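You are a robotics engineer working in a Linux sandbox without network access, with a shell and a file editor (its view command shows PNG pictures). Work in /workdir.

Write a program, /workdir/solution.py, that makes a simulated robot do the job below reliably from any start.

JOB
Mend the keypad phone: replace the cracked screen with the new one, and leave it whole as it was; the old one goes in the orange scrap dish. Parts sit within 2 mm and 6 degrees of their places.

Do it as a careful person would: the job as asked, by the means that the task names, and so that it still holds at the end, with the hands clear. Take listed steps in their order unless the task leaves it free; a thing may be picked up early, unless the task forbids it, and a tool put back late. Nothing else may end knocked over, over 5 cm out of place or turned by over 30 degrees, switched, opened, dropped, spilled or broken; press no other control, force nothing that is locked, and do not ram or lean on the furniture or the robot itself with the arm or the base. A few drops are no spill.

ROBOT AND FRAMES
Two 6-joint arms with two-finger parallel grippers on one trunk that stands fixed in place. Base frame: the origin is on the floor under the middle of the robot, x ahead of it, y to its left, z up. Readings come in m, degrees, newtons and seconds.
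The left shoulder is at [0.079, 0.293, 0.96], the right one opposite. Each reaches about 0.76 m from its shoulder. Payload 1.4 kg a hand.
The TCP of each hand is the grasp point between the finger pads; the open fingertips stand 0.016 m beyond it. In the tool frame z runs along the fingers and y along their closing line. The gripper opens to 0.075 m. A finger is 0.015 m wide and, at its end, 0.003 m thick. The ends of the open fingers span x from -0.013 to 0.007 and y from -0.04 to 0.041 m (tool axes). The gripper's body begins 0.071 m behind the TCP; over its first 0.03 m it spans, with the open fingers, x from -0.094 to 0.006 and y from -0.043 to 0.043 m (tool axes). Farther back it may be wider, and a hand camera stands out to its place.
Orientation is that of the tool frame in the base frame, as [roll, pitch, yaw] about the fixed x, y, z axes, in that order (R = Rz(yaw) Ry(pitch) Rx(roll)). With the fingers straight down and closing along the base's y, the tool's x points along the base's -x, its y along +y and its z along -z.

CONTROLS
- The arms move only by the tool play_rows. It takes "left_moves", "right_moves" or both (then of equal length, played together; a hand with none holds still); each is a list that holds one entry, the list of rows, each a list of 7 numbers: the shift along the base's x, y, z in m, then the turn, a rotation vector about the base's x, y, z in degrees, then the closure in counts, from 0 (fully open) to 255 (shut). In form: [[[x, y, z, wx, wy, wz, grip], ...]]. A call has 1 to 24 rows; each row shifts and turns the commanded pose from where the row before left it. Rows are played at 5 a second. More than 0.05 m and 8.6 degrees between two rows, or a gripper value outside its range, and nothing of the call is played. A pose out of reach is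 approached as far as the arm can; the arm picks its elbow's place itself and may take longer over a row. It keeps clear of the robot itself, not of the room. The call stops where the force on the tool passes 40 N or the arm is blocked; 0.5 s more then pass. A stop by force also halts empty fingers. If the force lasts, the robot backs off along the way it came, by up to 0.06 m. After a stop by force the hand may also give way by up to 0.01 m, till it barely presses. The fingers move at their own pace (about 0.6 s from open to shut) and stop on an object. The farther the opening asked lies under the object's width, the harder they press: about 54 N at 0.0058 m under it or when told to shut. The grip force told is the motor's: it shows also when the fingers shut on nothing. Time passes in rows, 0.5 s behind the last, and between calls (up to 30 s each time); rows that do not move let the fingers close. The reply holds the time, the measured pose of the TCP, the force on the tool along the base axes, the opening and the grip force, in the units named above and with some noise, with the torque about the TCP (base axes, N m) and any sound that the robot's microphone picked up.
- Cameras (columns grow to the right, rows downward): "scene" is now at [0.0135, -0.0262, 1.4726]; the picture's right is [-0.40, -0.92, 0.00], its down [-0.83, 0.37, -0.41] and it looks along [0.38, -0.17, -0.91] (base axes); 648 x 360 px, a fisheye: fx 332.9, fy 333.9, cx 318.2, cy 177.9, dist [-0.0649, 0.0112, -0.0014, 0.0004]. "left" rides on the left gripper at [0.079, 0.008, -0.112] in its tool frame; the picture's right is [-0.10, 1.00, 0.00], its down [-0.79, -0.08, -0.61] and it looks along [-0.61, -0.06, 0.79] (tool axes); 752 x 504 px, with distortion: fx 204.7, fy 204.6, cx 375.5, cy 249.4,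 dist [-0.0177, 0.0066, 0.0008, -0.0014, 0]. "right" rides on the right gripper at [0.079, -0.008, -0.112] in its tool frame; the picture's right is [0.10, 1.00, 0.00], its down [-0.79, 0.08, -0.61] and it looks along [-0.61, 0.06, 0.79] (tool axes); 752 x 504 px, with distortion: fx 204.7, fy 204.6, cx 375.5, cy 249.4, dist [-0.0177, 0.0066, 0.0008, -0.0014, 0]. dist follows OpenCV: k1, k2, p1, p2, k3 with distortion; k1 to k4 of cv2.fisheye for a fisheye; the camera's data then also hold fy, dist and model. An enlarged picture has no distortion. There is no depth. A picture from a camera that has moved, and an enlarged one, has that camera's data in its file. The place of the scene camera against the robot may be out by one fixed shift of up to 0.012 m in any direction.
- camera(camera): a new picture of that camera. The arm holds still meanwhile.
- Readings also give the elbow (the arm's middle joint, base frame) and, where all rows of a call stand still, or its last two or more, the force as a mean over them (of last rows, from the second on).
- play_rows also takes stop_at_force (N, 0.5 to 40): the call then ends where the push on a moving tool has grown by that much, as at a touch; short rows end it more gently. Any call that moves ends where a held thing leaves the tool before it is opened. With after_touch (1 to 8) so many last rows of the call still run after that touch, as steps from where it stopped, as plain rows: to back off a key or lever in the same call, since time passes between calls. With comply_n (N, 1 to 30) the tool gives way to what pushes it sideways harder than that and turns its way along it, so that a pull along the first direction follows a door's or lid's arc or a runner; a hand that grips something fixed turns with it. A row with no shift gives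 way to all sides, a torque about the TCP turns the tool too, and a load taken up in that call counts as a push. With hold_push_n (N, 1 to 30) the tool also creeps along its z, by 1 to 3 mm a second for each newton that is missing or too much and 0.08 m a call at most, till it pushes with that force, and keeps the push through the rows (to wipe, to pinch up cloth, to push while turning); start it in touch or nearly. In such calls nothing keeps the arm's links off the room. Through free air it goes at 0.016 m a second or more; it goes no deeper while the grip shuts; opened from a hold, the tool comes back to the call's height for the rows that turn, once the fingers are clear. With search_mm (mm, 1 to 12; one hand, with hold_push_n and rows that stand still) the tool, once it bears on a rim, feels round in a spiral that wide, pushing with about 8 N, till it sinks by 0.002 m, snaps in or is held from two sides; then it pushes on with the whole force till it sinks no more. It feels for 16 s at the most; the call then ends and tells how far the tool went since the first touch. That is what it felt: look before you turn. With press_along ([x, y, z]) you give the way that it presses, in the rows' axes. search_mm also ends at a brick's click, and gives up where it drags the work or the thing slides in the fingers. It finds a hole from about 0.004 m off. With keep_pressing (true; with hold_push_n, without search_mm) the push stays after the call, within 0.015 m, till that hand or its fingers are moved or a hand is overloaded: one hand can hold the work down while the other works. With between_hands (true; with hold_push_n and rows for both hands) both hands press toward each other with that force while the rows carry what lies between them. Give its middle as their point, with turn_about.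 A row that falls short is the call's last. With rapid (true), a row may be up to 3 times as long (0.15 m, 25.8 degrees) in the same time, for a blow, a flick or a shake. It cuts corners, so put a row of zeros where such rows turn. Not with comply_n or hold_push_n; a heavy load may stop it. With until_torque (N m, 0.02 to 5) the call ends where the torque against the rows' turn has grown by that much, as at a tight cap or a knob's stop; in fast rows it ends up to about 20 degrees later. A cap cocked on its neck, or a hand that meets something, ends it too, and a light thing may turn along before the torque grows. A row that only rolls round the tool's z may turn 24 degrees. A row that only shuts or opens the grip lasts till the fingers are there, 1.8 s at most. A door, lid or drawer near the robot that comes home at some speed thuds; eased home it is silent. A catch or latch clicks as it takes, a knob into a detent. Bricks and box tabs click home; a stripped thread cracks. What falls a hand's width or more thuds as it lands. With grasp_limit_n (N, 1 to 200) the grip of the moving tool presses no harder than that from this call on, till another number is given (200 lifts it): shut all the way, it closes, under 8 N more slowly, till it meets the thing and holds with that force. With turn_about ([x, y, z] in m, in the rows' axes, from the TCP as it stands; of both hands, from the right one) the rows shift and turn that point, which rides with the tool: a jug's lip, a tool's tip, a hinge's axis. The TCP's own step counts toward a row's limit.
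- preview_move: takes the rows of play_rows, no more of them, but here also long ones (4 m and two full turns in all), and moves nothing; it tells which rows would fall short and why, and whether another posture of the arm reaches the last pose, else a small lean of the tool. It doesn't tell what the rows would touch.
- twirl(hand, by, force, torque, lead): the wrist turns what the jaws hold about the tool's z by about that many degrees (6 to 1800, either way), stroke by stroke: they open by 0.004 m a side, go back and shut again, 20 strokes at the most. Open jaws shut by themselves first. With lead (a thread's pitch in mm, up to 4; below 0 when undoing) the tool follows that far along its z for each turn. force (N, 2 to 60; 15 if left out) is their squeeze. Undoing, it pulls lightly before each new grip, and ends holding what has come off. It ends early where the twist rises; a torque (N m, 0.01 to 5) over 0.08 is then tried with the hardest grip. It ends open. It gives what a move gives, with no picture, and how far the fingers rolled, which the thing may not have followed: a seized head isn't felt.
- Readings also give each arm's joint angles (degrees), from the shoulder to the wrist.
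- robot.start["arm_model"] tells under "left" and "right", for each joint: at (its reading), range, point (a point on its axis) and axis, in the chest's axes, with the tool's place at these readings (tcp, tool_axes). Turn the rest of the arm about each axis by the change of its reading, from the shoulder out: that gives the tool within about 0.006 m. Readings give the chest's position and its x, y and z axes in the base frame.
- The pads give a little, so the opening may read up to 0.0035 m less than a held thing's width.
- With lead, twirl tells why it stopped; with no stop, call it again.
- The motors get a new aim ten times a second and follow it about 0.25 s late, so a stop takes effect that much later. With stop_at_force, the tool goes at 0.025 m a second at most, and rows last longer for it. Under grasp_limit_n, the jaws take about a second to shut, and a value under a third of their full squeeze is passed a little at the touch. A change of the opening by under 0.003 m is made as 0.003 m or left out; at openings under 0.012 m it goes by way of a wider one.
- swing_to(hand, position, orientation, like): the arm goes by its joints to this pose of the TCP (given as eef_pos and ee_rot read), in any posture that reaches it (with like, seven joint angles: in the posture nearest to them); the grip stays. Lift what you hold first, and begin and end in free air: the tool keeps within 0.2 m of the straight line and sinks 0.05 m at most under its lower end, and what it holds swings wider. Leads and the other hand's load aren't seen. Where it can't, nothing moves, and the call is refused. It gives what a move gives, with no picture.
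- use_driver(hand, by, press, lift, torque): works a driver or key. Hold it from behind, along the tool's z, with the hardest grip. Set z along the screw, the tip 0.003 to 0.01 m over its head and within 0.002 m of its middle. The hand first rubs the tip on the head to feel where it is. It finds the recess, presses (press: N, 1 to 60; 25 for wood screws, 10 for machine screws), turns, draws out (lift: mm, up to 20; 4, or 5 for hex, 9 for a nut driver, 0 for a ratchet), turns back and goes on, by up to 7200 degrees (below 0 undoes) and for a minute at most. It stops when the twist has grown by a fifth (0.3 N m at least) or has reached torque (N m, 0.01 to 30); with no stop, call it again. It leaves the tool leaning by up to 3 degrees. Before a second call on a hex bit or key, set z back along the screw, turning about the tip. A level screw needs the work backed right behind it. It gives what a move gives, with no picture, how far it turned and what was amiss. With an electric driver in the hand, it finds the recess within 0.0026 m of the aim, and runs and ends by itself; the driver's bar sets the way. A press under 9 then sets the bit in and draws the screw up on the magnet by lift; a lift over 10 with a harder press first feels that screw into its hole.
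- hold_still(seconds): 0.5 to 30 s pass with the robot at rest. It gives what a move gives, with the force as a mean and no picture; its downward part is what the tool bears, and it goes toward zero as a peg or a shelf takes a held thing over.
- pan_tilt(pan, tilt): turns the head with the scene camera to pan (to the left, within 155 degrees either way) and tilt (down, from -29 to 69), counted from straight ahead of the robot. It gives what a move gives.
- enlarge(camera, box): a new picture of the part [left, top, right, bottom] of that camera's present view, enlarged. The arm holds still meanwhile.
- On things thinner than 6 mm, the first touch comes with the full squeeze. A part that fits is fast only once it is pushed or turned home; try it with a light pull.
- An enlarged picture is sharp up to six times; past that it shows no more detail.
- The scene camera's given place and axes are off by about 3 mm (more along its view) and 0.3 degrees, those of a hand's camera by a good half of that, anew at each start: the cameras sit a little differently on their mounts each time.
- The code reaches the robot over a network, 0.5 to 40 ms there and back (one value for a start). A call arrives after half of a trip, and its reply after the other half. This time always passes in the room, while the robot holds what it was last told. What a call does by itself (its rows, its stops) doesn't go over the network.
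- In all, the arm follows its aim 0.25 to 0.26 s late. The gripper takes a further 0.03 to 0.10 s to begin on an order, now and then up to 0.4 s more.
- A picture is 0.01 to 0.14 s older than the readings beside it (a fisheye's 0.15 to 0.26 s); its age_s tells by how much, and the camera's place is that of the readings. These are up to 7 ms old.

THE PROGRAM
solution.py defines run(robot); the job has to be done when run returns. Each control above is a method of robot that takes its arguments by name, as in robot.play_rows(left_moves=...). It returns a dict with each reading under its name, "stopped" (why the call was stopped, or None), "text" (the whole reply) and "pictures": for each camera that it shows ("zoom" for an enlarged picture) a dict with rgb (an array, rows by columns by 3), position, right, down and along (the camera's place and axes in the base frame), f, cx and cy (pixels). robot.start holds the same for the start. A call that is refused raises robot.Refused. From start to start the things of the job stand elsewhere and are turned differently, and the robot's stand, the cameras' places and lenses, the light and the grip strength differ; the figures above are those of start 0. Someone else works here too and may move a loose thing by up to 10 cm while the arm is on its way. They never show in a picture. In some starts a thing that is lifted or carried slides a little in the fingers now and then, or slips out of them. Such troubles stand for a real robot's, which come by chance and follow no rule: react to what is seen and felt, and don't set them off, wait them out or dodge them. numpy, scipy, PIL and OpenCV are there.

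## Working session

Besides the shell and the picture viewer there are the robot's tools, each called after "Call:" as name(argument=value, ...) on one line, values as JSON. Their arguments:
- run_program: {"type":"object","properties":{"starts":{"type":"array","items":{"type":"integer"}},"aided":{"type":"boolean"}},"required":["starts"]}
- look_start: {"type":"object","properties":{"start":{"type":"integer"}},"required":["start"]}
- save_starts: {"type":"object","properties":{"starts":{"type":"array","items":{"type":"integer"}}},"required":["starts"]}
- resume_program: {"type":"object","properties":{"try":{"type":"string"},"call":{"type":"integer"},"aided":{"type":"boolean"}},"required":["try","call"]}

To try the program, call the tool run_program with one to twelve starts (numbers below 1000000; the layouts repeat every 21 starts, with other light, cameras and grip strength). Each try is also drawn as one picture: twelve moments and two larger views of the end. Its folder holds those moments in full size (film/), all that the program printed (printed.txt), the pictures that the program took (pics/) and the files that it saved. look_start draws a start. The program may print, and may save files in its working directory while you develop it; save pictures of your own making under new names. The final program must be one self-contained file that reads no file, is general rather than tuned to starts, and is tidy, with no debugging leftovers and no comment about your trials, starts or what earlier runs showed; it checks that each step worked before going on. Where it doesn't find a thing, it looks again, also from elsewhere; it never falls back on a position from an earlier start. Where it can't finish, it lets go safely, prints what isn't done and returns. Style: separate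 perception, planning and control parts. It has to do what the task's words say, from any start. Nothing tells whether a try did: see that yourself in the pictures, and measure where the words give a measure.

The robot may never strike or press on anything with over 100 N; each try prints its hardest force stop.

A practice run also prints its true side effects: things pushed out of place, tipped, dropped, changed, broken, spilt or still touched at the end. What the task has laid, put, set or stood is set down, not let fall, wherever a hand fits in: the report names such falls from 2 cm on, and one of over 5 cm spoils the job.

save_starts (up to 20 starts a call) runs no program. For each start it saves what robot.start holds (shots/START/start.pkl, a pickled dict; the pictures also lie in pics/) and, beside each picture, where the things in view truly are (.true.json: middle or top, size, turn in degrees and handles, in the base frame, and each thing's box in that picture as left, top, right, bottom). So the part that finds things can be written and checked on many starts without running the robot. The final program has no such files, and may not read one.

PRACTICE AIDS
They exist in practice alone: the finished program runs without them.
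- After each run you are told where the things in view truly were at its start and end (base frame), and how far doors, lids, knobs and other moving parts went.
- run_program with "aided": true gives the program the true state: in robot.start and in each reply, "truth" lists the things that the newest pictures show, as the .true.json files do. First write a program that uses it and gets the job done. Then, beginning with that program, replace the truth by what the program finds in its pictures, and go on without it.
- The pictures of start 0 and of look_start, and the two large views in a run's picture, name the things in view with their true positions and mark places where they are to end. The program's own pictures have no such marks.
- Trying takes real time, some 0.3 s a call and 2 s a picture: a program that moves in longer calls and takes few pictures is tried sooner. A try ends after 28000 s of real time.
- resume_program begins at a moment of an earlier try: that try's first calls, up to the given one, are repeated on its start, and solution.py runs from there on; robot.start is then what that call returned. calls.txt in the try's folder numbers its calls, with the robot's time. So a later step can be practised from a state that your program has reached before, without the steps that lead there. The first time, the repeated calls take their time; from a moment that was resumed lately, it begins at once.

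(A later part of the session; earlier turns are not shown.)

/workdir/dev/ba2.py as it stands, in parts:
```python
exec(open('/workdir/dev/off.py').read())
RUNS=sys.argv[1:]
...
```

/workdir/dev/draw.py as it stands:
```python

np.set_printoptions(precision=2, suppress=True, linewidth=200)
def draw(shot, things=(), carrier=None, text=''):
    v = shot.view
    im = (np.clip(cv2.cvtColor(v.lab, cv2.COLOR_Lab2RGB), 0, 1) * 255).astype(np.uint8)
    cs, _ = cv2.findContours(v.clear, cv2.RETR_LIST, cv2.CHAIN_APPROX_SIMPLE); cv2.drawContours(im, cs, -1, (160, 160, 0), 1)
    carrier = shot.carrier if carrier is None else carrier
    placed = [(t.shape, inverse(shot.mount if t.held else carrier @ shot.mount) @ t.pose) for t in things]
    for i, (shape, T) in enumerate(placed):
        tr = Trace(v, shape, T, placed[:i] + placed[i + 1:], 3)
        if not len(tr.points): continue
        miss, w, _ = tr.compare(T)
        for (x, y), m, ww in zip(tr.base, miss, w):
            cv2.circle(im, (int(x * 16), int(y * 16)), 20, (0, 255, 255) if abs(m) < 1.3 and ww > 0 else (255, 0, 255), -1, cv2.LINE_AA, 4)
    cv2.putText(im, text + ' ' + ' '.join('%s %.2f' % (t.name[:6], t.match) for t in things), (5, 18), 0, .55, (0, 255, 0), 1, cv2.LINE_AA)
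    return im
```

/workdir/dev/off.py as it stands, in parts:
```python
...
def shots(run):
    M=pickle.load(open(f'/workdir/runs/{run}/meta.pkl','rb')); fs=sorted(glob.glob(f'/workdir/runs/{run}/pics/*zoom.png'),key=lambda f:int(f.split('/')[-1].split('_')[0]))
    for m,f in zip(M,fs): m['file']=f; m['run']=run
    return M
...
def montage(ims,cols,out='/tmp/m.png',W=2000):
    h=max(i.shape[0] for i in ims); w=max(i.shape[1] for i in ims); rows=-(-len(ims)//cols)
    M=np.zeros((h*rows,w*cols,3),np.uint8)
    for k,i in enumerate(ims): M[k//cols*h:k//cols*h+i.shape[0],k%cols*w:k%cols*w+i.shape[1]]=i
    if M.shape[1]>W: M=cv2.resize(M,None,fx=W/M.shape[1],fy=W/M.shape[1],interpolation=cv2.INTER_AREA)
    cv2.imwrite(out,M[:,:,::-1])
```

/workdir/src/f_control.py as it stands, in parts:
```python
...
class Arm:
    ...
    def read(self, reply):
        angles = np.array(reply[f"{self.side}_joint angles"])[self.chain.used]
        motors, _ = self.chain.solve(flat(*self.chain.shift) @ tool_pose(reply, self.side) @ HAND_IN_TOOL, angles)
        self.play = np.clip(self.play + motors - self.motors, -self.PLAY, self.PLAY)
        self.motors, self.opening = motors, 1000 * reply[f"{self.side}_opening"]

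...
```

Call:
run_program(starts=[1,2,3,4])

```text
start 1: the program ran to its end; ended at 299 s after 196 calls; force stops 0; side effects: none; picture: runs/037_start1/film.png
truly, at the start (base frame, m): new screen middle [0.445, 0.225, 0.766], turned -76.0 degrees; keypad middle [0.388, 0.1, 0.786], turned -90.0 degrees; front cover middle [0.415, 0.1, 0.784], turned -90.0 degrees; cracked screen middle [0.442, 0.1, 0.783], turned -90.0 degrees; orange scrap dish top [0.376, 0.002, 0.754], turned -88.0 degrees; scrap dish middle [0.376, 0.002, 0.76], turned -88.0 degrees; screen rest middle [0.38, 0.244, 0.757], turned -76.0 degrees; kitchen scale tare button middle [0.534, 0.165, 0.769], slid to -0.0 (shut 0.0, open 0.002); kitchen scale middle [0.62, 0.22, 0.759], turned -90.0 degrees
truly, at the end (base frame, m): new screen middle [0.442, 0.1, 0.783], turned -90.0 degrees; keypad middle [0.388, 0.1, 0.786], turned -90.0 degrees; screen frame middle [0.415, 0.1, 0.783], turned -90.0 degrees; front cover middle [0.415, 0.1, 0.784], turned -90.0 degrees; cracked screen middle [0.376, 0.003, 0.756], turned -164.0 degrees; orange scrap dish top [0.376, 0.002, 0.754], turned -88.0 degrees; screen rest middle [0.38, 0.244, 0.757], turned -76.0 degrees; kitchen scale tare button middle [0.534, 0.165, 0.769], slid to -0.0 (shut 0.0, open 0.002); scrap dish middle [0.376, 0.002, 0.76], turned -88.0 degrees
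truly, parts that move: kitchen scale tare button slides from 0 (shut) to 2 (open) mm: -0 at the start, -0 to -0 on the way, -0 at the end; tweezer leg turns from 0 (shut) to 3 (open) degrees: -0 at the start, -0 to -0 on the way, -0 at the end
[196] The phone is mended.

start 2: the program ran to its end; ended at 1060 s after 617 calls; force stops 0; side effects: keypad screen is still touched; picture: runs/037_start2/film.png
truly, at the start (base frame, m): new screen middle [0.446, 0.132, 0.766], turned -86.0 degrees; keypad middle [0.388, 0.0, 0.786], turned -90.0 degrees; front cover middle [0.415, 0.0, 0.784], turned -90.0 degrees; cracked screen middle [0.442, 0.0, 0.783], turned -90.0 degrees; orange scrap dish top [0.334, -0.184, 0.754], turned -124.0 degrees; screen rest middle [0.386, 0.162, 0.757], turned -86.0 degrees; scrap dish middle [0.334, -0.184, 0.76], turned -124.0 degrees; kitchen scale tare button middle [0.534, 0.065, 0.769], slid to -0.0 (shut 0.0, open 0.002); kitchen scale middle [0.62, 0.12, 0.759], turned -90.0 degrees
truly, at the end (base frame, m): new screen middle [0.263, 0.361, 1.005], turned -90.0 degrees; keypad middle [0.387, 0.191, 0.769], turned -86.0 degrees; screen frame middle [0.413, 0.193, 0.766], turned -86.0 degrees; front cover middle [0.411, -0.095, 0.754], turned -91.0 degrees; cracked screen middle [0.334, -0.184, 0.756], turned -139.0 degrees; orange scrap dish top [0.334, -0.185, 0.754], turned -124.0 degrees; scrap dish middle [0.334, -0.185, 0.76], turned -124.0 degrees; screen rest middle [0.386, 0.162, 0.757], turned -86.0 degrees
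truly, parts that move: kitchen scale tare button slides from 0 (shut) to 2 (open) mm: -0 at the start, -0 to -0 on the way, -0 at the end; tweezer leg turns from 0 (shut) to 3 (open) degrees: -0 at the start, -0 to -0 on the way, -0 at the end
[220] Trouble: the new screen does not go in.
[336] Trouble: the new screen does not go in.
[486] Trouble: the new screen does not go in.
[604] Trouble: the new screen does not go in.
[606] Trouble: out of reach.
[609] Trouble: out of reach.
[612] Trouble: out of reach.
[615] Trouble: out of reach.
[617] Not done: put in the new screen; press the frame back on; press the cover back on.

start 3: the program ran to its end; ended at 288 s after 187 calls; force stops 0; side effects: none; picture: runs/037_start3/film.png
truly, at the start (base frame, m): new screen middle [0.504, 0.27, 0.766], turned -89.0 degrees; keypad middle [0.438, 0.15, 0.786], turned -90.0 degrees; front cover middle [0.465, 0.15, 0.784], turned -90.0 degrees; cracked screen middle [0.492, 0.15, 0.783], turned -90.0 degrees; orange scrap dish top [0.458, 0.046, 0.754], turned -86.0 degrees; screen rest middle [0.445, 0.303, 0.757], turned -89.0 degrees; scrap dish middle [0.458, 0.046, 0.76], turned -86.0 degrees; kitchen scale tare button middle [0.584, 0.215, 0.769], slid to -0.0 (shut 0.0, open 0.002); kitchen scale middle [0.67, 0.27, 0.759], turned -90.0 degrees
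truly, at the end (base frame, m): new screen middle [0.492, 0.15, 0.783], turned -90.0 degrees; keypad middle [0.438, 0.15, 0.786], turned -90.0 degrees; screen frame middle [0.465, 0.15, 0.783], turned -90.0 degrees; front cover middle [0.465, 0.15, 0.784], turned -90.0 degrees; cracked screen middle [0.455, 0.047, 0.756], turned -101.0 degrees; orange scrap dish top [0.458, 0.046, 0.754], turned -86.0 degrees; screen rest middle [0.445, 0.303, 0.757], turned -89.0 degrees; kitchen scale tare button middle [0.584, 0.215, 0.769], slid to -0.0 (shut 0.0, open 0.002)
truly, parts that move: kitchen scale tare button slides from 0 (shut) to 2 (open) mm: -0 at the start, -0 to -0 on the way, -0 at the end; tweezer leg turns from 0 (shut) to 3 (open) degrees: -0 at the start, -0 to -0 on the way, -0 at the end
[187] The phone is mended.

start 4: the program ran to its end; ended at 1276 s after 760 calls; force stops 0; side effects: none; picture: runs/037_start4/film.png
truly, at the start (base frame, m): new screen middle [0.55, 0.28, 0.766], turned -89.0 degrees; keypad middle [0.488, 0.15, 0.786], turned -90.0 degrees; front cover middle [0.515, 0.15, 0.784], turned -90.0 degrees; cracked screen middle [0.542, 0.15, 0.783], turned -90.0 degrees; orange scrap dish top [0.544, 0.027, 0.754], turned -61.0 degrees; screen rest middle [0.491, 0.313, 0.757], turned -89.0 degrees; scrap dish middle [0.544, 0.027, 0.76], turned -61.0 degrees; kitchen scale tare button middle [0.634, 0.215, 0.769], slid to -0.0 (shut 0.0, open 0.002)
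truly, at the end (base frame, m): new screen middle [0.388, 0.151, 0.752], turned -90.0 degrees; keypad middle [0.493, 0.345, 0.769], turned -89.0 degrees; screen frame middle [0.52, 0.345, 0.766], turned -89.0 degrees; front cover middle [0.433, 0.033, 0.754], turned -180.0 degrees; cracked screen middle [0.543, 0.027, 0.756], turned -136.0 degrees; orange scrap dish top [0.544, 0.027, 0.754], turned -61.0 degrees; screen rest middle [0.491, 0.313, 0.757], turned -89.0 degrees
truly, parts that move: kitchen scale tare button slides from 0 (shut) to 2 (open) mm: -0 at the start, -0 to -0 on the way, -0 at the end
[275] Trouble: the new screen does not go in.
[416] Trouble: the new screen does not go in.
[600] Trouble: the new screen does not go in.
[749] Trouble: the new screen does not go in.
[760] Not done: put in the new screen; press the frame back on; press the cover back on.
```

```bash
cd /workdir; cat runs/037_start1/log.txt; echo; cat runs/037_start3/log.txt; echo; head -70 runs/037_start2/log.txt; echo;  head -60 runs/037_start4/log.txt
```

```text
[0] == find the things 0.0
[6] == check the hand's camera None
[17] == take off the cover None
[26] grip cover 46.8 3.86 [-0.06 -0.26  0.73  0.02  0.22  0.16] [-0.26 -0.04  0.74  0.12  0.29  0.07]
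[34] touch cover [ 0.94 -1.38  5.46 -0.47 -0.22 -0.06]
[38] == take off the frame None
[50] grip frame 42.8 1.49 [-0.16 -0.2  -0.89 -0.01  0.39 -0.21] [-0.19 -0.18 -0.78  0.01  0.43 -0.22]
[62] touch frame [-0.46  0.47 -0.6   0.12  0.34 -0.05]
[66] == put the cracked screen in the dish None
[78] grip cracked screen 33.2 1.82 [-0.48  0.    0.45  0.35  0.14 -0.09] [-0.42 -0.2   0.37  0.25  0.04 -0.1 ]
[87] touch cracked screen [ 0.42 -0.26  0.47  0.06 -0.2  -0.21]
[91] == put in the new screen None
[104] grip new screen 33.2 1.99 [0.21 0.36 0.38 0.14 0.26 0.23] [0.27 0.03 0.48 0.03 0.22 0.22]
[127] sink new screen [0.13 0.16 0.35 0.11 0.2  0.23] [ 2.23 -2.19  8.04] 0.95
[132] seated new screen 0.95 [-0.2  -0.06 -0.21 -0.43  0.7  -0.21]
[132] == press the frame back on None
[144] grip frame 42.8 1.66 [-0.32 -0.24 -0.7   0.1   0.38 -0.14] [-0.35 -0.25 -0.6   0.1   0.38 -0.13]
[155] sink frame [-0.26 -0.12  1.18  0.4   0.24 -0.  ] [ 9.25 -2.34  3.63] 0.96
[156] press 5 [-0.66 -0.03  0.17  0.34  0.21 -0.11] 
[157] press 10 [-1.02  0.16 -0.21  0.23  0.02 -0.11] 
[158] press 14 [-1.13  0.19 -1.73  0.14  0.11 -0.14] snap
[163] seated frame 0.98 [ 0.02  0.02 -0.23 -0.17  0.51 -0.02]
[163] == press the cover back on None
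[172] grip cover 46.8 3.24 [ 1.36 -1.49  0.41 -0.17  0.04 -0.08] [ 1.23 -1.5   0.14 -0.25  0.01 -0.09]
[186] sink cover [ 0.32 -0.01  1.17  0.36  0.29 -0.08] [ 1.11 -4.04 29.93] 0.95
[187] press 5 [-0.11  0.12  0.48  0.19  0.09 -0.1 ] 
[188] press 10 [-0.4   0.42 -0.32  0.18 -0.01 -0.21] 
[189] press 14 [-1.24  0.99 -1.57  0.14 -0.07 -0.21] snap
[194] seated cover 0.97 [-0.39 -0.01 -0.09 -0.04  0.5  -0.13]
[196] The phone is mended.
[196] cpu 20.07

[0] == find the things 0.0
[6] == check the hand's camera None
[17] == take off the cover None
[29] grip cover 47.1 2.35 [-0.22  0.04 -0.74  0.2  -0.14 -0.06] [-0.17 -0.06 -0.74  0.19 -0.07 -0.08]
[38] touch cover [-1.17 -1.1  -0.09 -0.17  0.25 -0.09]
[42] == take off the frame None
[52] grip frame 42.6 2.82 [ 0.14 -0.01 -0.    0.14  0.15  0.13] [ 0.23 -0.02  0.62  0.1   0.03  0.1 ]
[64] touch frame [-0.49 -0.34 -0.28 -0.04  0.46 -0.01]
[68] == put the cracked screen in the dish None
[78] grip cracked screen 33.0 1.57 [-1.1   0.21  0.19 -0.1   0.18  0.32] [-0.79 -0.38  0.11 -0.12  0.15  0.18]
[87] touch cracked screen [-2.98  0.05 -0.11  0.21  0.49 -0.16]
[91] == put in the new screen None
[104] grip new screen 33.1 1.35 [-0.45 -0.07 -0.26 -0.13  0.14  0.05] [-0.29 -0.06 -0.15 -0.13  0.05  0.05]
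[115] sink new screen [ 0.1  -0.09  0.91  0.35  0.25 -0.15] [ 3.39 -2.   13.99] 0.93
[120] seated new screen 0.95 [-0.21 -0.06  0.29 -0.27  0.5  -0.12]
[120] == press the frame back on None
[130] grip frame 42.6 1.83 [-0.4   0.48 -0.44  0.07  0.44 -0.04] [-0.49  0.49 -0.44  0.07  0.44 -0.09]
[142] sink frame [ 0.2  -0.07  1.33  0.5   0.16  0.16] [ 9.34 -2.63  7.46] 0.96
[143] press 5 [ 0.1   0.21  1.19  0.36 -0.16  0.14] 
[144] press 10 [-0.61 -0.4   0.07  0.17  0.04  0.11] 
[145] press 14 [-0.75 -0.09 -0.25  0.08  0.14  0.1 ] 
[146] press 17 [-1.13  0.06 -1.48  0.12  0.26  0.08] snap
[151] seated frame 0.98 [-0.02 -0.08 -0.12 -0.12  0.38  0.08]
[151] == press the cover back on None
[165] grip cover 46.9 4.01 [-0.46  0.41  1.43  0.34  0.2  -0.16] [-0.69  0.2   0.89  0.29  0.25 -0.16]
[175] sink cover [0.21 0.39 1.12 0.22 0.56 0.01] [ 4.39 -4.32  7.79] 0.98
[176] press 5 [-0.02  0.4   0.64  0.11  0.33 -0.06] 
[177] press 10 [-0.53  0.54  0.24  0.01  0.33 -0.04] 
[178] press 14 [-0.93  0.69 -0.25 -0.05  0.15 -0.04] 
[179] press 17 [-1.    0.71 -0.47  0.01  0.33 -0.03] 
[180] press 20 [-1.51  0.45 -1.88 -0.08  0.44 -0.05] snap
[185] seated cover 0.98 [ 0.   -0.06 -0.17 -0.39  0.32 -0.01]
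[187] The phone is mended.
[187] cpu 18.94

[0] == find the things 0.0
[6] == check the hand's camera None
[17] == take off the cover None
[29] grip cover 46.9 2.77 [-0.5   1.12 -0.78  0.18  0.12  0.06] [-0.23  0.72 -0.34  0.07  0.07  0.15]
[38] touch cover [-1.8   0.63 -0.28  0.24  0.24  0.03]
[42] == take off the frame None
[51] grip frame 42.8 2.96 [ 0.34  0.25  0.14  0.06  0.06 -0.2 ] [ 0.48  0.13  0.74  0.11  0.12 -0.2 ]
[62] touch frame [-1.11  0.38 -3.86  0.28  0.62  0.06]
[63] touch frame [-0.95  0.46 -4.27  0.3   0.55  0.07]
[67] == put the cracked screen in the dish None
[79] grip cracked screen 33.1 2.26 [ 0.04 -0.29 -0.06  0.06  0.08  0.17] [ 0.11 -0.32  0.8   0.02  0.01  0.13]
[88] touch cracked screen [-1.13 -0.11 -2.17  0.06  0.18  0.09]
[92] == put in the new screen None
[104] grip new screen 33.1 0.9 [-0.38  0.3  -0.71  0.03  0.45 -0.04] [-0.65  0.86 -0.63  0.12  0.39 -0.1 ]
[126] sink new screen [ 0.44 -0.17  2.65 -0.25  0.34  0.15] [ 3.36 -0.43 18.7 ] 0.69
[128] sink new screen [ 0.44 -0.21  2.66 -0.22  0.28  0.18] [ 3.31 -0.42 18.66] 0.72
[134] sink new screen [-0.17  0.59  2.65  0.21  0.44  0.03] [ 3.4  -0.49 18.68] 0.69
[136] sink new screen [-0.17  0.59  2.64  0.13  0.39  0.05] [ 3.39 -0.48 18.69] 0.7
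[146] sink new screen [-0.44  0.42  2.64  0.17 -0.06  0.16] [ 3.35 -0.43 18.71] 0.71
[148] sink new screen [-0.37  0.3   2.66  0.05 -0.07 -0.04] [ 3.34 -0.41 18.72] 0.71
[156] sink new screen [ 0.1  -0.1   2.72  0.32 -0.06  0.27] [ 3.35 -0.41 18.72] 0.72
[158] sink new screen [ 0.08 -0.18  2.72  0.18 -0.11  0.11] [ 3.3  -0.38 18.69] 0.72
[166] sink new screen [ 0.95 -0.7   2.73  0.17 -0.19  0.14] [ 3.35 -0.43 18.72] 0.73
[168] sink new screen [ 1.03 -0.73  2.7   0.23 -0.14  0.15] [ 3.37 -0.51 18.69] 0.71
[178] sink new screen [ 0.91 -0.59  2.68  0.07 -0.22  0.1 ] [ 3.35 -0.47 18.71] 0.73
[180] sink new screen [ 0.94 -0.6   2.69  0.11 -0.17  0.1 ] [ 3.34 -0.46 18.7 ] 0.73
[189] sink new screen [ 0.43 -0.5   2.63  0.18  0.1  -0.09] [ 3.4  -0.5  18.69] 0.7
[191] sink new screen [ 0.76 -0.76  2.67  0.23  0.21 -0.06] [ 3.38 -0.52 18.68] 0.7
[197] sink new screen [ 0.52 -0.56  2.62  0.19  0.12 -0.09] [ 3.41 -0.52 18.68] 0.7
[199] sink new screen [ 1.1  -1.02  2.62  0.1   0.09 -0.09] [ 3.41 -0.56 18.68] 0.73
[205] sink new screen [ 0.29 -0.48  2.61  0.01  0.   -0.24] [ 3.38 -0.48 18.7 ] 0.69
[207] sink new screen [ 0.62 -0.69  2.58  0.08  0.05  0.25] [ 3.44 -0.62 18.65] 0.71
[216] sink new screen [ 0.13 -0.73  2.63 -0.1  -0.08 -0.01] [ 3.39 -0.49 18.7 ] 0.71
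[218] sink new screen [ 0.15 -0.74  2.63 -0.07 -0.12 -0.12] [ 3.32 -0.43 18.66] 0.72
[220] Trouble: the new screen does not go in.
[221] == put in the new screen 376.3
[230] sink new screen [ 0.72 -0.11  2.75  0.08  0.14 -0.11] [ 3.38 -0.47 18.71] 0.69
[232] sink new screen [ 0.72 -0.03  2.74  0.4   0.16  0.26] [ 3.35 -0.48 18.7 ] 0.72
[238] sink new screen [ 0.13 -0.03  2.67  0.13 -0.11  0.14] [ 3.33 -0.41 18.73] 0.71
[240] sink new screen [ 0.25 -0.15  2.65  0.01 -0.18  0.  ] [ 3.31 -0.43 18.72] 0.71
[258] sink new screen [ 0.58 -0.51  2.69  0.11 -0.09 -0.25] [ 3.34 -0.43 18.73] 0.71
[260] sink new screen [ 0.87 -0.71  2.67  0.07 -0.12 -0.25] [ 3.38 -0.48 18.69] 0.72
[271] sink new screen [ 0.38  0.11  2.68  0.43  0.16 -0.1 ] [ 3.4  -0.55 18.68] 0.7
[273] sink new screen [ 0.57 -0.15  2.74  0.35  0.19 -0.12] [ 3.34 -0.47 18.71] 0.7
[286] sink new screen [ 1.28 -0.56  2.72  0.24  0.05  0.02] [ 3.37 -0.47 18.71] 0.71
[288] sink new screen [ 1.04 -1.21  2.58 -0.01  0.11  0.17] [ 3.44 -0.59 18.64] 0.69
[296] sink new screen [ 0.5  -0.35  2.67  0.16  0.13  0.09] [ 3.36 -0.45 18.71] 0.72
[298] sink new screen [ 1.21 -0.9   2.71  0.16  0.09  0.14] [ 3.35 -0.45 18.69] 0.72
[304] sink new screen [ 0.53 -0.4   2.64  0.18  0.21 -0.11] [ 3.4  -0.52 18.7 ] 0.7
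[306] sink new screen [ 0.97 -0.8   2.61  0.15  0.12 -0.08] [ 3.42 -0.56 18.66] 0.7
[312] sink new screen [ 1.07 -1.    2.63 -0.03 -0.02 -0.14] [ 3.39 -0.51 18.7 ] 0.72
[314] sink new screen [ 1.02 -1.16  2.62  0.02  0.07  0.17] [ 3.39 -0.55 18.68] 0.71
[320] sink new screen [ 0.65 -0.67  2.64  0.09  0.01 -0.09] [ 3.38 -0.49 18.7 ] 0.71
[322] sink new screen [ 1.15 -1.    2.62 -0.   -0.09 -0.06] [ 3.41 -0.55 18.67] 0.74
[332] sink new screen [ 0.65 -0.48  2.73 -0.07 -0.31  0.02] [ 3.29 -0.35 18.75] 0.73
[334] sink new screen [ 0.8  -0.59  2.71 -0.03 -0.24 -0.08] [ 3.29 -0.39 18.74] 0.73
[336] Trouble: the new screen does not go in.
[337] == put in the new screen 580.3
[350] sink new screen [ 1.75 -0.76  2.57 -0.11  0.13  0.07] [ 3.39 -0.55 18.68] 0.71
[352] sink new screen [ 1.38 -0.84  2.52 -0.11  0.21 -0.16] [ 3.43 -0.59 18.65] 0.72
[358] sink new screen [ 0.43 -0.08  2.55 -0.23  0.09  0.04] [ 3.4  -0.54 18.69] 0.7
[360] sink new screen [ 0.33 -0.19  2.64 -0.35  0.14 -0.26] [ 3.32 -0.42 18.73] 0.68
[373] sink new screen [-0.24 -0.    2.68  0.01  0.07  0.32] [ 3.29 -0.39 18.7 ] 0.71
[375] sink new screen [ 0.33 -0.2   2.65  0.15  0.07  0.01] [ 3.34 -0.45 18.72] 0.72
[393] sink new screen [ 0.34 -0.45  2.72  0.22  0.54  0.  ] [ 3.31 -0.44 18.72] 0.7
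[395] sink new screen [ 0.93 -0.74  2.68  0.3   0.53  0.03] [ 3.43 -0.55 18.61] 0.69
[403] sink new screen [ 1.11 -0.8   2.59 -0.1   0.04 -0.09] [ 3.37 -0.53 18.69] 0.71
[405] sink new screen [ 1.34 -0.9   2.57  0.01  0.11  0.03] [ 3.42 -0.59 18.66] 0.72
[413] sink new screen [ 0.47 -0.21  2.55 -0.23 -0.14 -0.06] [ 3.4  -0.55 18.7 ] 0.71
[415] sink new screen [ 0.47 -0.22  2.58 -0.19 -0.15 -0.03] [ 3.37 -0.55 18.7 ] 0.71

[0] == find the things 0.0
[6] == check the hand's camera None
[17] == take off the cover None
[26] grip cover 46.8 3.11 [0.88 0.17 0.29 0.18 0.31 0.3 ] [ 0.79  0.21 -0.01  0.18  0.31  0.3 ]
[36] touch cover [-0.34 -0.46  0.75 -0.12  0.11 -0.1 ]
[40] == take off the frame None
[50] grip frame 42.6 2.83 [ 0.15  0.32  0.51 -0.1   0.21  0.03] [-0.94  0.31  0.55 -0.12  0.48 -0.  ]
[62] touch frame [-0.21  0.51 -2.42  0.15  0.18  0.02]
[66] == put the cracked screen in the dish None
[75] grip cracked screen 33.0 2.05 [ 0.57 -0.32  0.8   0.04  0.01 -0.16] [ 0.55 -0.33  0.61 -0.   -0.07 -0.14]
[84] touch cracked screen [-0.92 -0.19 -0.64  0.08  0.13  0.04]
[88] == put in the new screen None
[100] grip new screen 33.0 0.17 [-1.42  0.15 -0.94  0.07  0.01  0.07] [-1.16  0.12 -1.32  0.06 -0.08  0.09]
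[106] grip new screen 33.0 0.75 [-1.19  0.02 -0.08  0.07  0.36  0.19] [-1.98  0.07 -0.77  0.07  0.36  0.19]
[127] sink new screen [ 1.33 -0.31  2.06  0.25  0.05  0.19] [ 3.81 -2.42 23.89] 0.62
[129] sink new screen [ 2.02 -0.43  1.98  0.39  0.13  0.07] [ 3.83 -2.5  23.9 ] 0.61
[137] sink new screen [ 1.5  -0.6   1.68 -0.33 -0.43 -0.03] [ 3.97 -2.7  23.84] 0.61
[139] sink new screen [ 1.74 -0.66  1.73 -0.33 -0.44 -0.23] [ 3.89 -2.58 23.84] 0.61
[147] sink new screen [ 0.67 -0.42  1.84 -0.21 -0.24  0.13] [ 3.81 -2.46 23.93] 0.61
[149] sink new screen [ 1.64 -0.61  1.85 -0.06 -0.13 -0.23] [ 3.79 -2.45 23.94] 0.61
[165] sink new screen [ 1.04 -0.51  1.96  0.18  0.02 -0.08] [ 3.81 -2.45 23.87] 0.64
[167] sink new screen [ 1.22 -0.57  1.99  0.09  0.11 -0.15] [ 3.81 -2.45 23.89] 0.55
[186] sink new screen [ 1.26 -0.66  3.02  0.03 -2.94 -0.21] [ 4.51 -1.72 20.65] 0.61
[188] sink new screen [ 3.17 -1.32  2.59 -0.62  2.13  0.43] [ 3.83 -2.47 23.74] 0.8
[199] sink new screen [ 0.64 -0.44  1.77 -0.57 -0.14 -0.1 ] [ 3.84 -2.54 23.73] 0.61
[201] sink new screen [ 0.78 -0.43  1.81 -0.74 -0.03  0.06] [ 3.86 -2.49 23.77] 0.61
[223] sink new screen [-1.7   0.51  2.01  0.09 -0.39  0.42] [ 3.86 -2.54 23.82] 0.57
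[225] sink new screen [-0.4   0.07  1.86 -0.01 -0.55  0.04] [ 3.87 -2.57 23.86] 0.6
[233] sink new screen [ 0.67 -0.17  1.95  0.   -0.42  0.17] [ 3.8  -2.45 23.87] 0.61
[235] sink new screen [ 0.75 -0.24  1.92 -0.23 -0.47 -0.07] [ 3.85 -2.49 23.81] 0.6
[257] sink new screen [ 0.69 -0.32  1.95  0.07  0.33 -0.15] [ 3.86 -2.47 23.7 ] 0.62
[259] sink new screen [ 0.37 -0.45  1.96 -0.17  0.41 -0.14] [ 3.78 -2.35 23.73] 0.58
[271] sink new screen [ 1.15 -0.49  2.72 -0.24 -0.4  -0.17] [ 3.94 -2.76 23.85] 0.57
[273] sink new screen [ 0.47 -0.3   1.99 -0.01 -0.17  0.39] [ 3.77 -2.39 23.83] 0.62
[275] Trouble: the new screen does not go in.
[276] == put in the new screen 454.1
[286] sink new screen [ 0.52 -0.22  1.75 -0.38 -0.31 -0.02] [ 3.86 -2.52 23.74] 0.6
[288] sink new screen [ 0.47 -0.21  1.79 -0.39 -0.26 -0.01] [ 3.81 -2.43 23.79] 0.62
[294] sink new screen [ 0.92 -0.54  1.77 -0.22 -0.28 -0.11] [ 3.9  -2.59 23.74] 0.6
[296] sink new screen [ 1.   -0.59  1.82 -0.3  -0.16  0.15] [ 3.85 -2.5  23.76] 0.59
[304] sink new screen [ 0.55 -0.39  1.95  0.06 -0.22  0.08] [ 3.78 -2.41 23.83] 0.63
[306] sink new screen [ 1.07 -0.58  1.88 -0.1  -0.28 -0.11] [ 3.83 -2.49 23.81] 0.62
[317] sink new screen [ 0.96 -0.49  1.95 -0.08 -0.09  0.03] [ 3.81 -2.44 23.78] 0.62
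[319] sink new screen [ 1.02 -0.47  1.95 -0.01 -0.08  0.08] [ 3.79 -2.43 23.82] 0.6
[331] sink new screen [ 0.71 -0.38  1.89 -0.13 -0.3  -0.05] [ 3.83 -2.46 23.78] 0.62
[333] sink new screen [ 0.95 -0.45  1.91 -0.06 -0.2  -0.04] [ 3.8  -2.44 23.81] 0.62
[355] sink new screen [ 1.22 -0.83  2.18  0.21  0.56 -0.15] [ 3.91 -2.56 23.57] 0.6
[357] sink new screen [ 2.15 -1.03  2.97  0.07 -2.4   0.09] [ 4.49 -1.91 20.77] 0.62
[365] sink new screen [ 1.82 -0.97  3.   -0.07 -2.6   0.08] [ 4.42 -1.67 20.64] 0.62
[367] sink new screen [ 3.34 -0.57  3.23 -0.47 -0.89  0.11] [ 4.48 -1.92 20.81] 0.74
[388] sink new screen [ 1.34 -0.16  1.93 -0.02  0.13 -0.04] [ 3.88 -2.51 23.47] 0.6
[390] sink new screen [ 1.76 -0.22  2.87  0.04 -2.9   0.06] [ 4.44 -1.76 20.61] 0.63
[399] sink new screen [ 1.24 -0.13  2.02  0.05  0.16 -0.24] [ 3.81 -2.38 23.48] 0.56
[401] sink new screen [ 1.85 -0.4   2.84 -0.01 -2.97  0.25] [ 4.5  -1.84 20.56] 0.63
[412] sink new screen [ 0.54 -0.06  1.94 -0.08 -0.02  0.26] [ 3.89 -2.48 23.21] 0.58
[414] sink new screen [ 0.77 -0.25  1.92 -0.03  0.1  -0.22] [ 3.84 -2.45 23.26] 0.59
[416] Trouble: the new screen does not go in.
[417] == put in the new screen 696.9
[439] sink new screen [ 1.33 -0.63  1.95  0.04  0.22  0.07] [ 3.83 -2.41 23.31] 0.59
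[441] sink new screen [ 1.82 -0.65  1.87  0.13  0.13 -0.18] [ 3.87 -2.5  23.26] 0.61
```

```bash
cd /workdir && ls runs/037_start2/v1[0-2]*.jpg runs/037_start4/v1[0-2]*.jpg | tr '\n' ' '; cat dev/mont.py; python dev/mont.py /tmp/m.png 3 runs/037_start2/v10[0-9].jpg runs/037_start2/v126.jpg runs/037_start4/v10[4-9].jpg runs/037_start4/v127.jpg
```

```text
runs/037_start2/v100.jpg runs/037_start2/v106.jpg runs/037_start2/v109.jpg runs/037_start2/v111.jpg runs/037_start2/v114.jpg runs/037_start2/v117.jpg runs/037_start2/v120.jpg runs/037_start2/v126.jpg runs/037_start2/v128.jpg runs/037_start4/v103.jpg runs/037_start4/v108.jpg runs/037_start4/v111.jpg runs/037_start4/v113.jpg runs/037_start4/v115.jpg runs/037_start4/v118.jpg runs/037_start4/v121.jpg runs/037_start4/v127.jpg runs/037_start4/v129.jpg import sys
from PIL import Image, ImageDraw
out=sys.argv[1]; cols=int(sys.argv[2]); fs=sys.argv[3:]
ims=[Image.open(f).convert('RGB') for f in fs]
w=max(i.width for i in ims); h=max(i.height for i in ims)
rows=(len(ims)+cols-1)//cols
W=Image.new('RGB',(w*cols,h*rows))
for i,im in enumerate(ims):
    W.paste(im,((i%cols)*w,(i//cols)*h)); ImageDraw.Draw(W).text(((i%cols)*w+4,(i//cols)*h+4),'/'.join(fs[i].split('/')[-3:]),fill=(0,255,0))
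if W.width>2000: W=W.resize((2000,int(W.height*2000/W.width)),Image.LANCZOS)
W.save(out)
```

View /tmp/m.png

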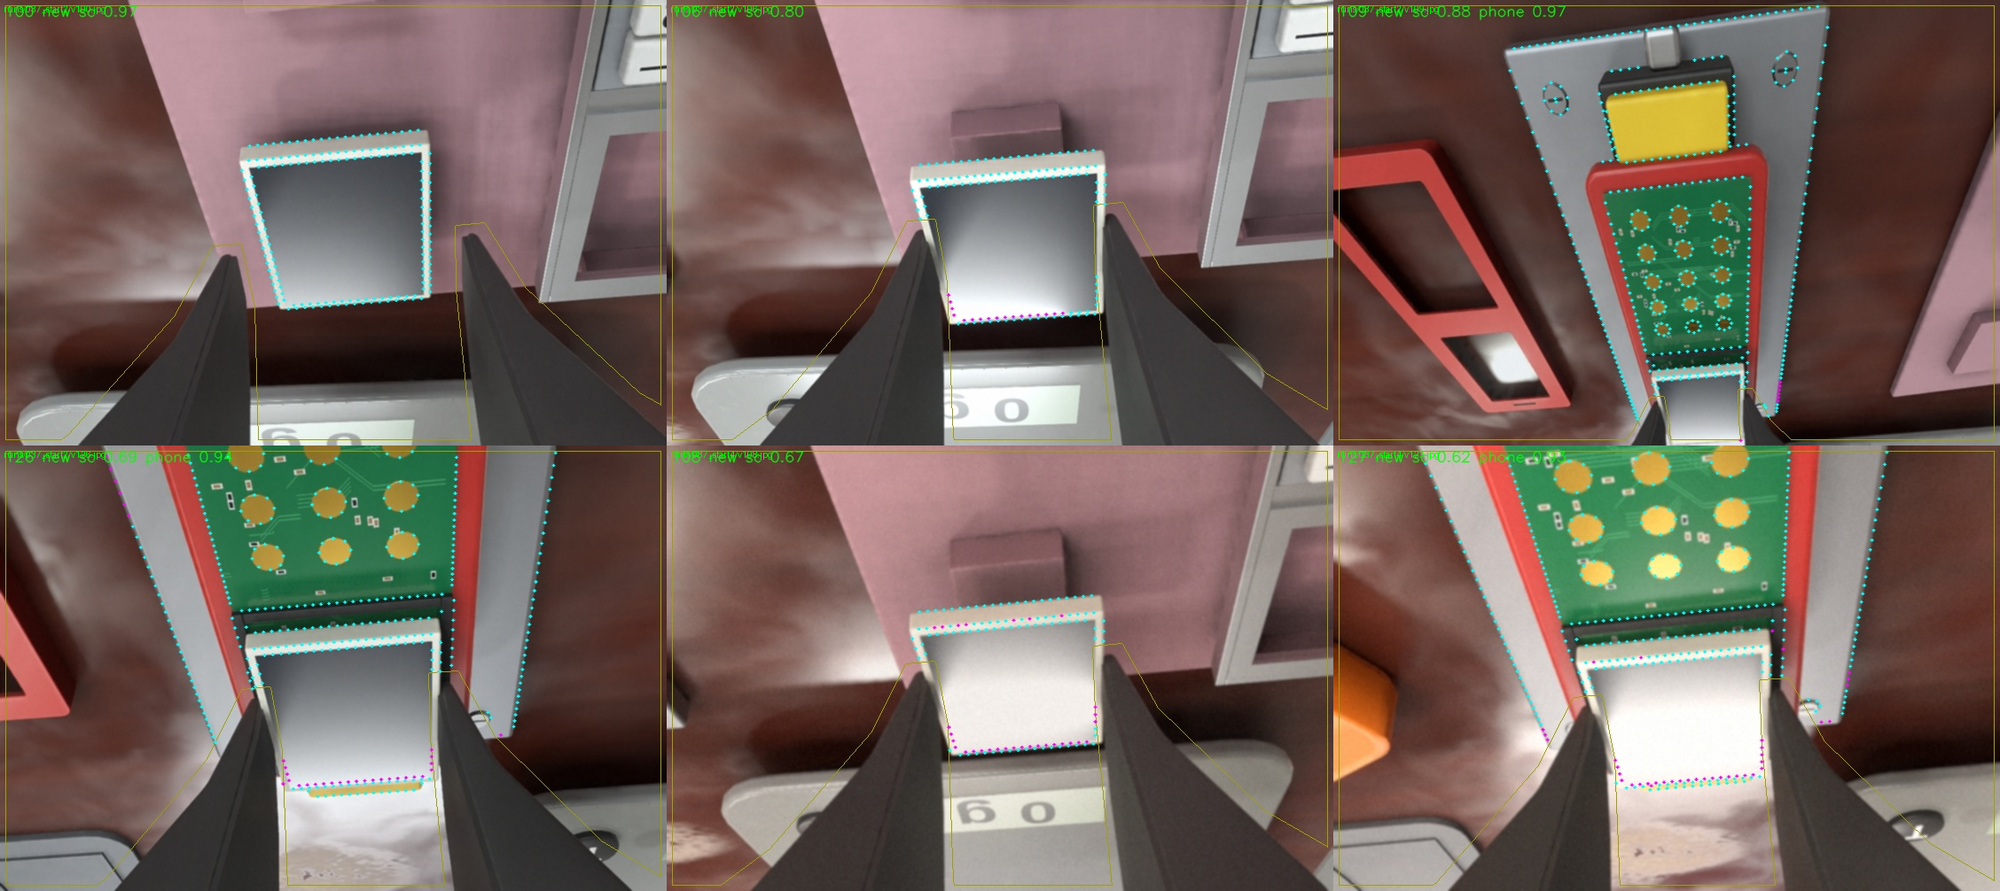

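```bash
cd /workdir && cat > /tmp/v.py <<'EOF'
exec(open('/workdir/dev/off.py').read())
M={m['call']:m for m in shots(sys.argv[1])}
ims=[np.array(Image.open(M[int(c)]['file']).convert('RGB')) for c in sys.argv[3:]]
for im,c in zip(ims,sys.argv[3:]): cv2.putText(im,c,(5,18),0,.6,(0,255,0),1)
montage(ims,int(sys.argv[2]))
EOF
cp /tmp/v.py dev/raw.py; python dev/raw.py 037_start4 3 121 127 201 223 225 259
```

```text
(no output)
```

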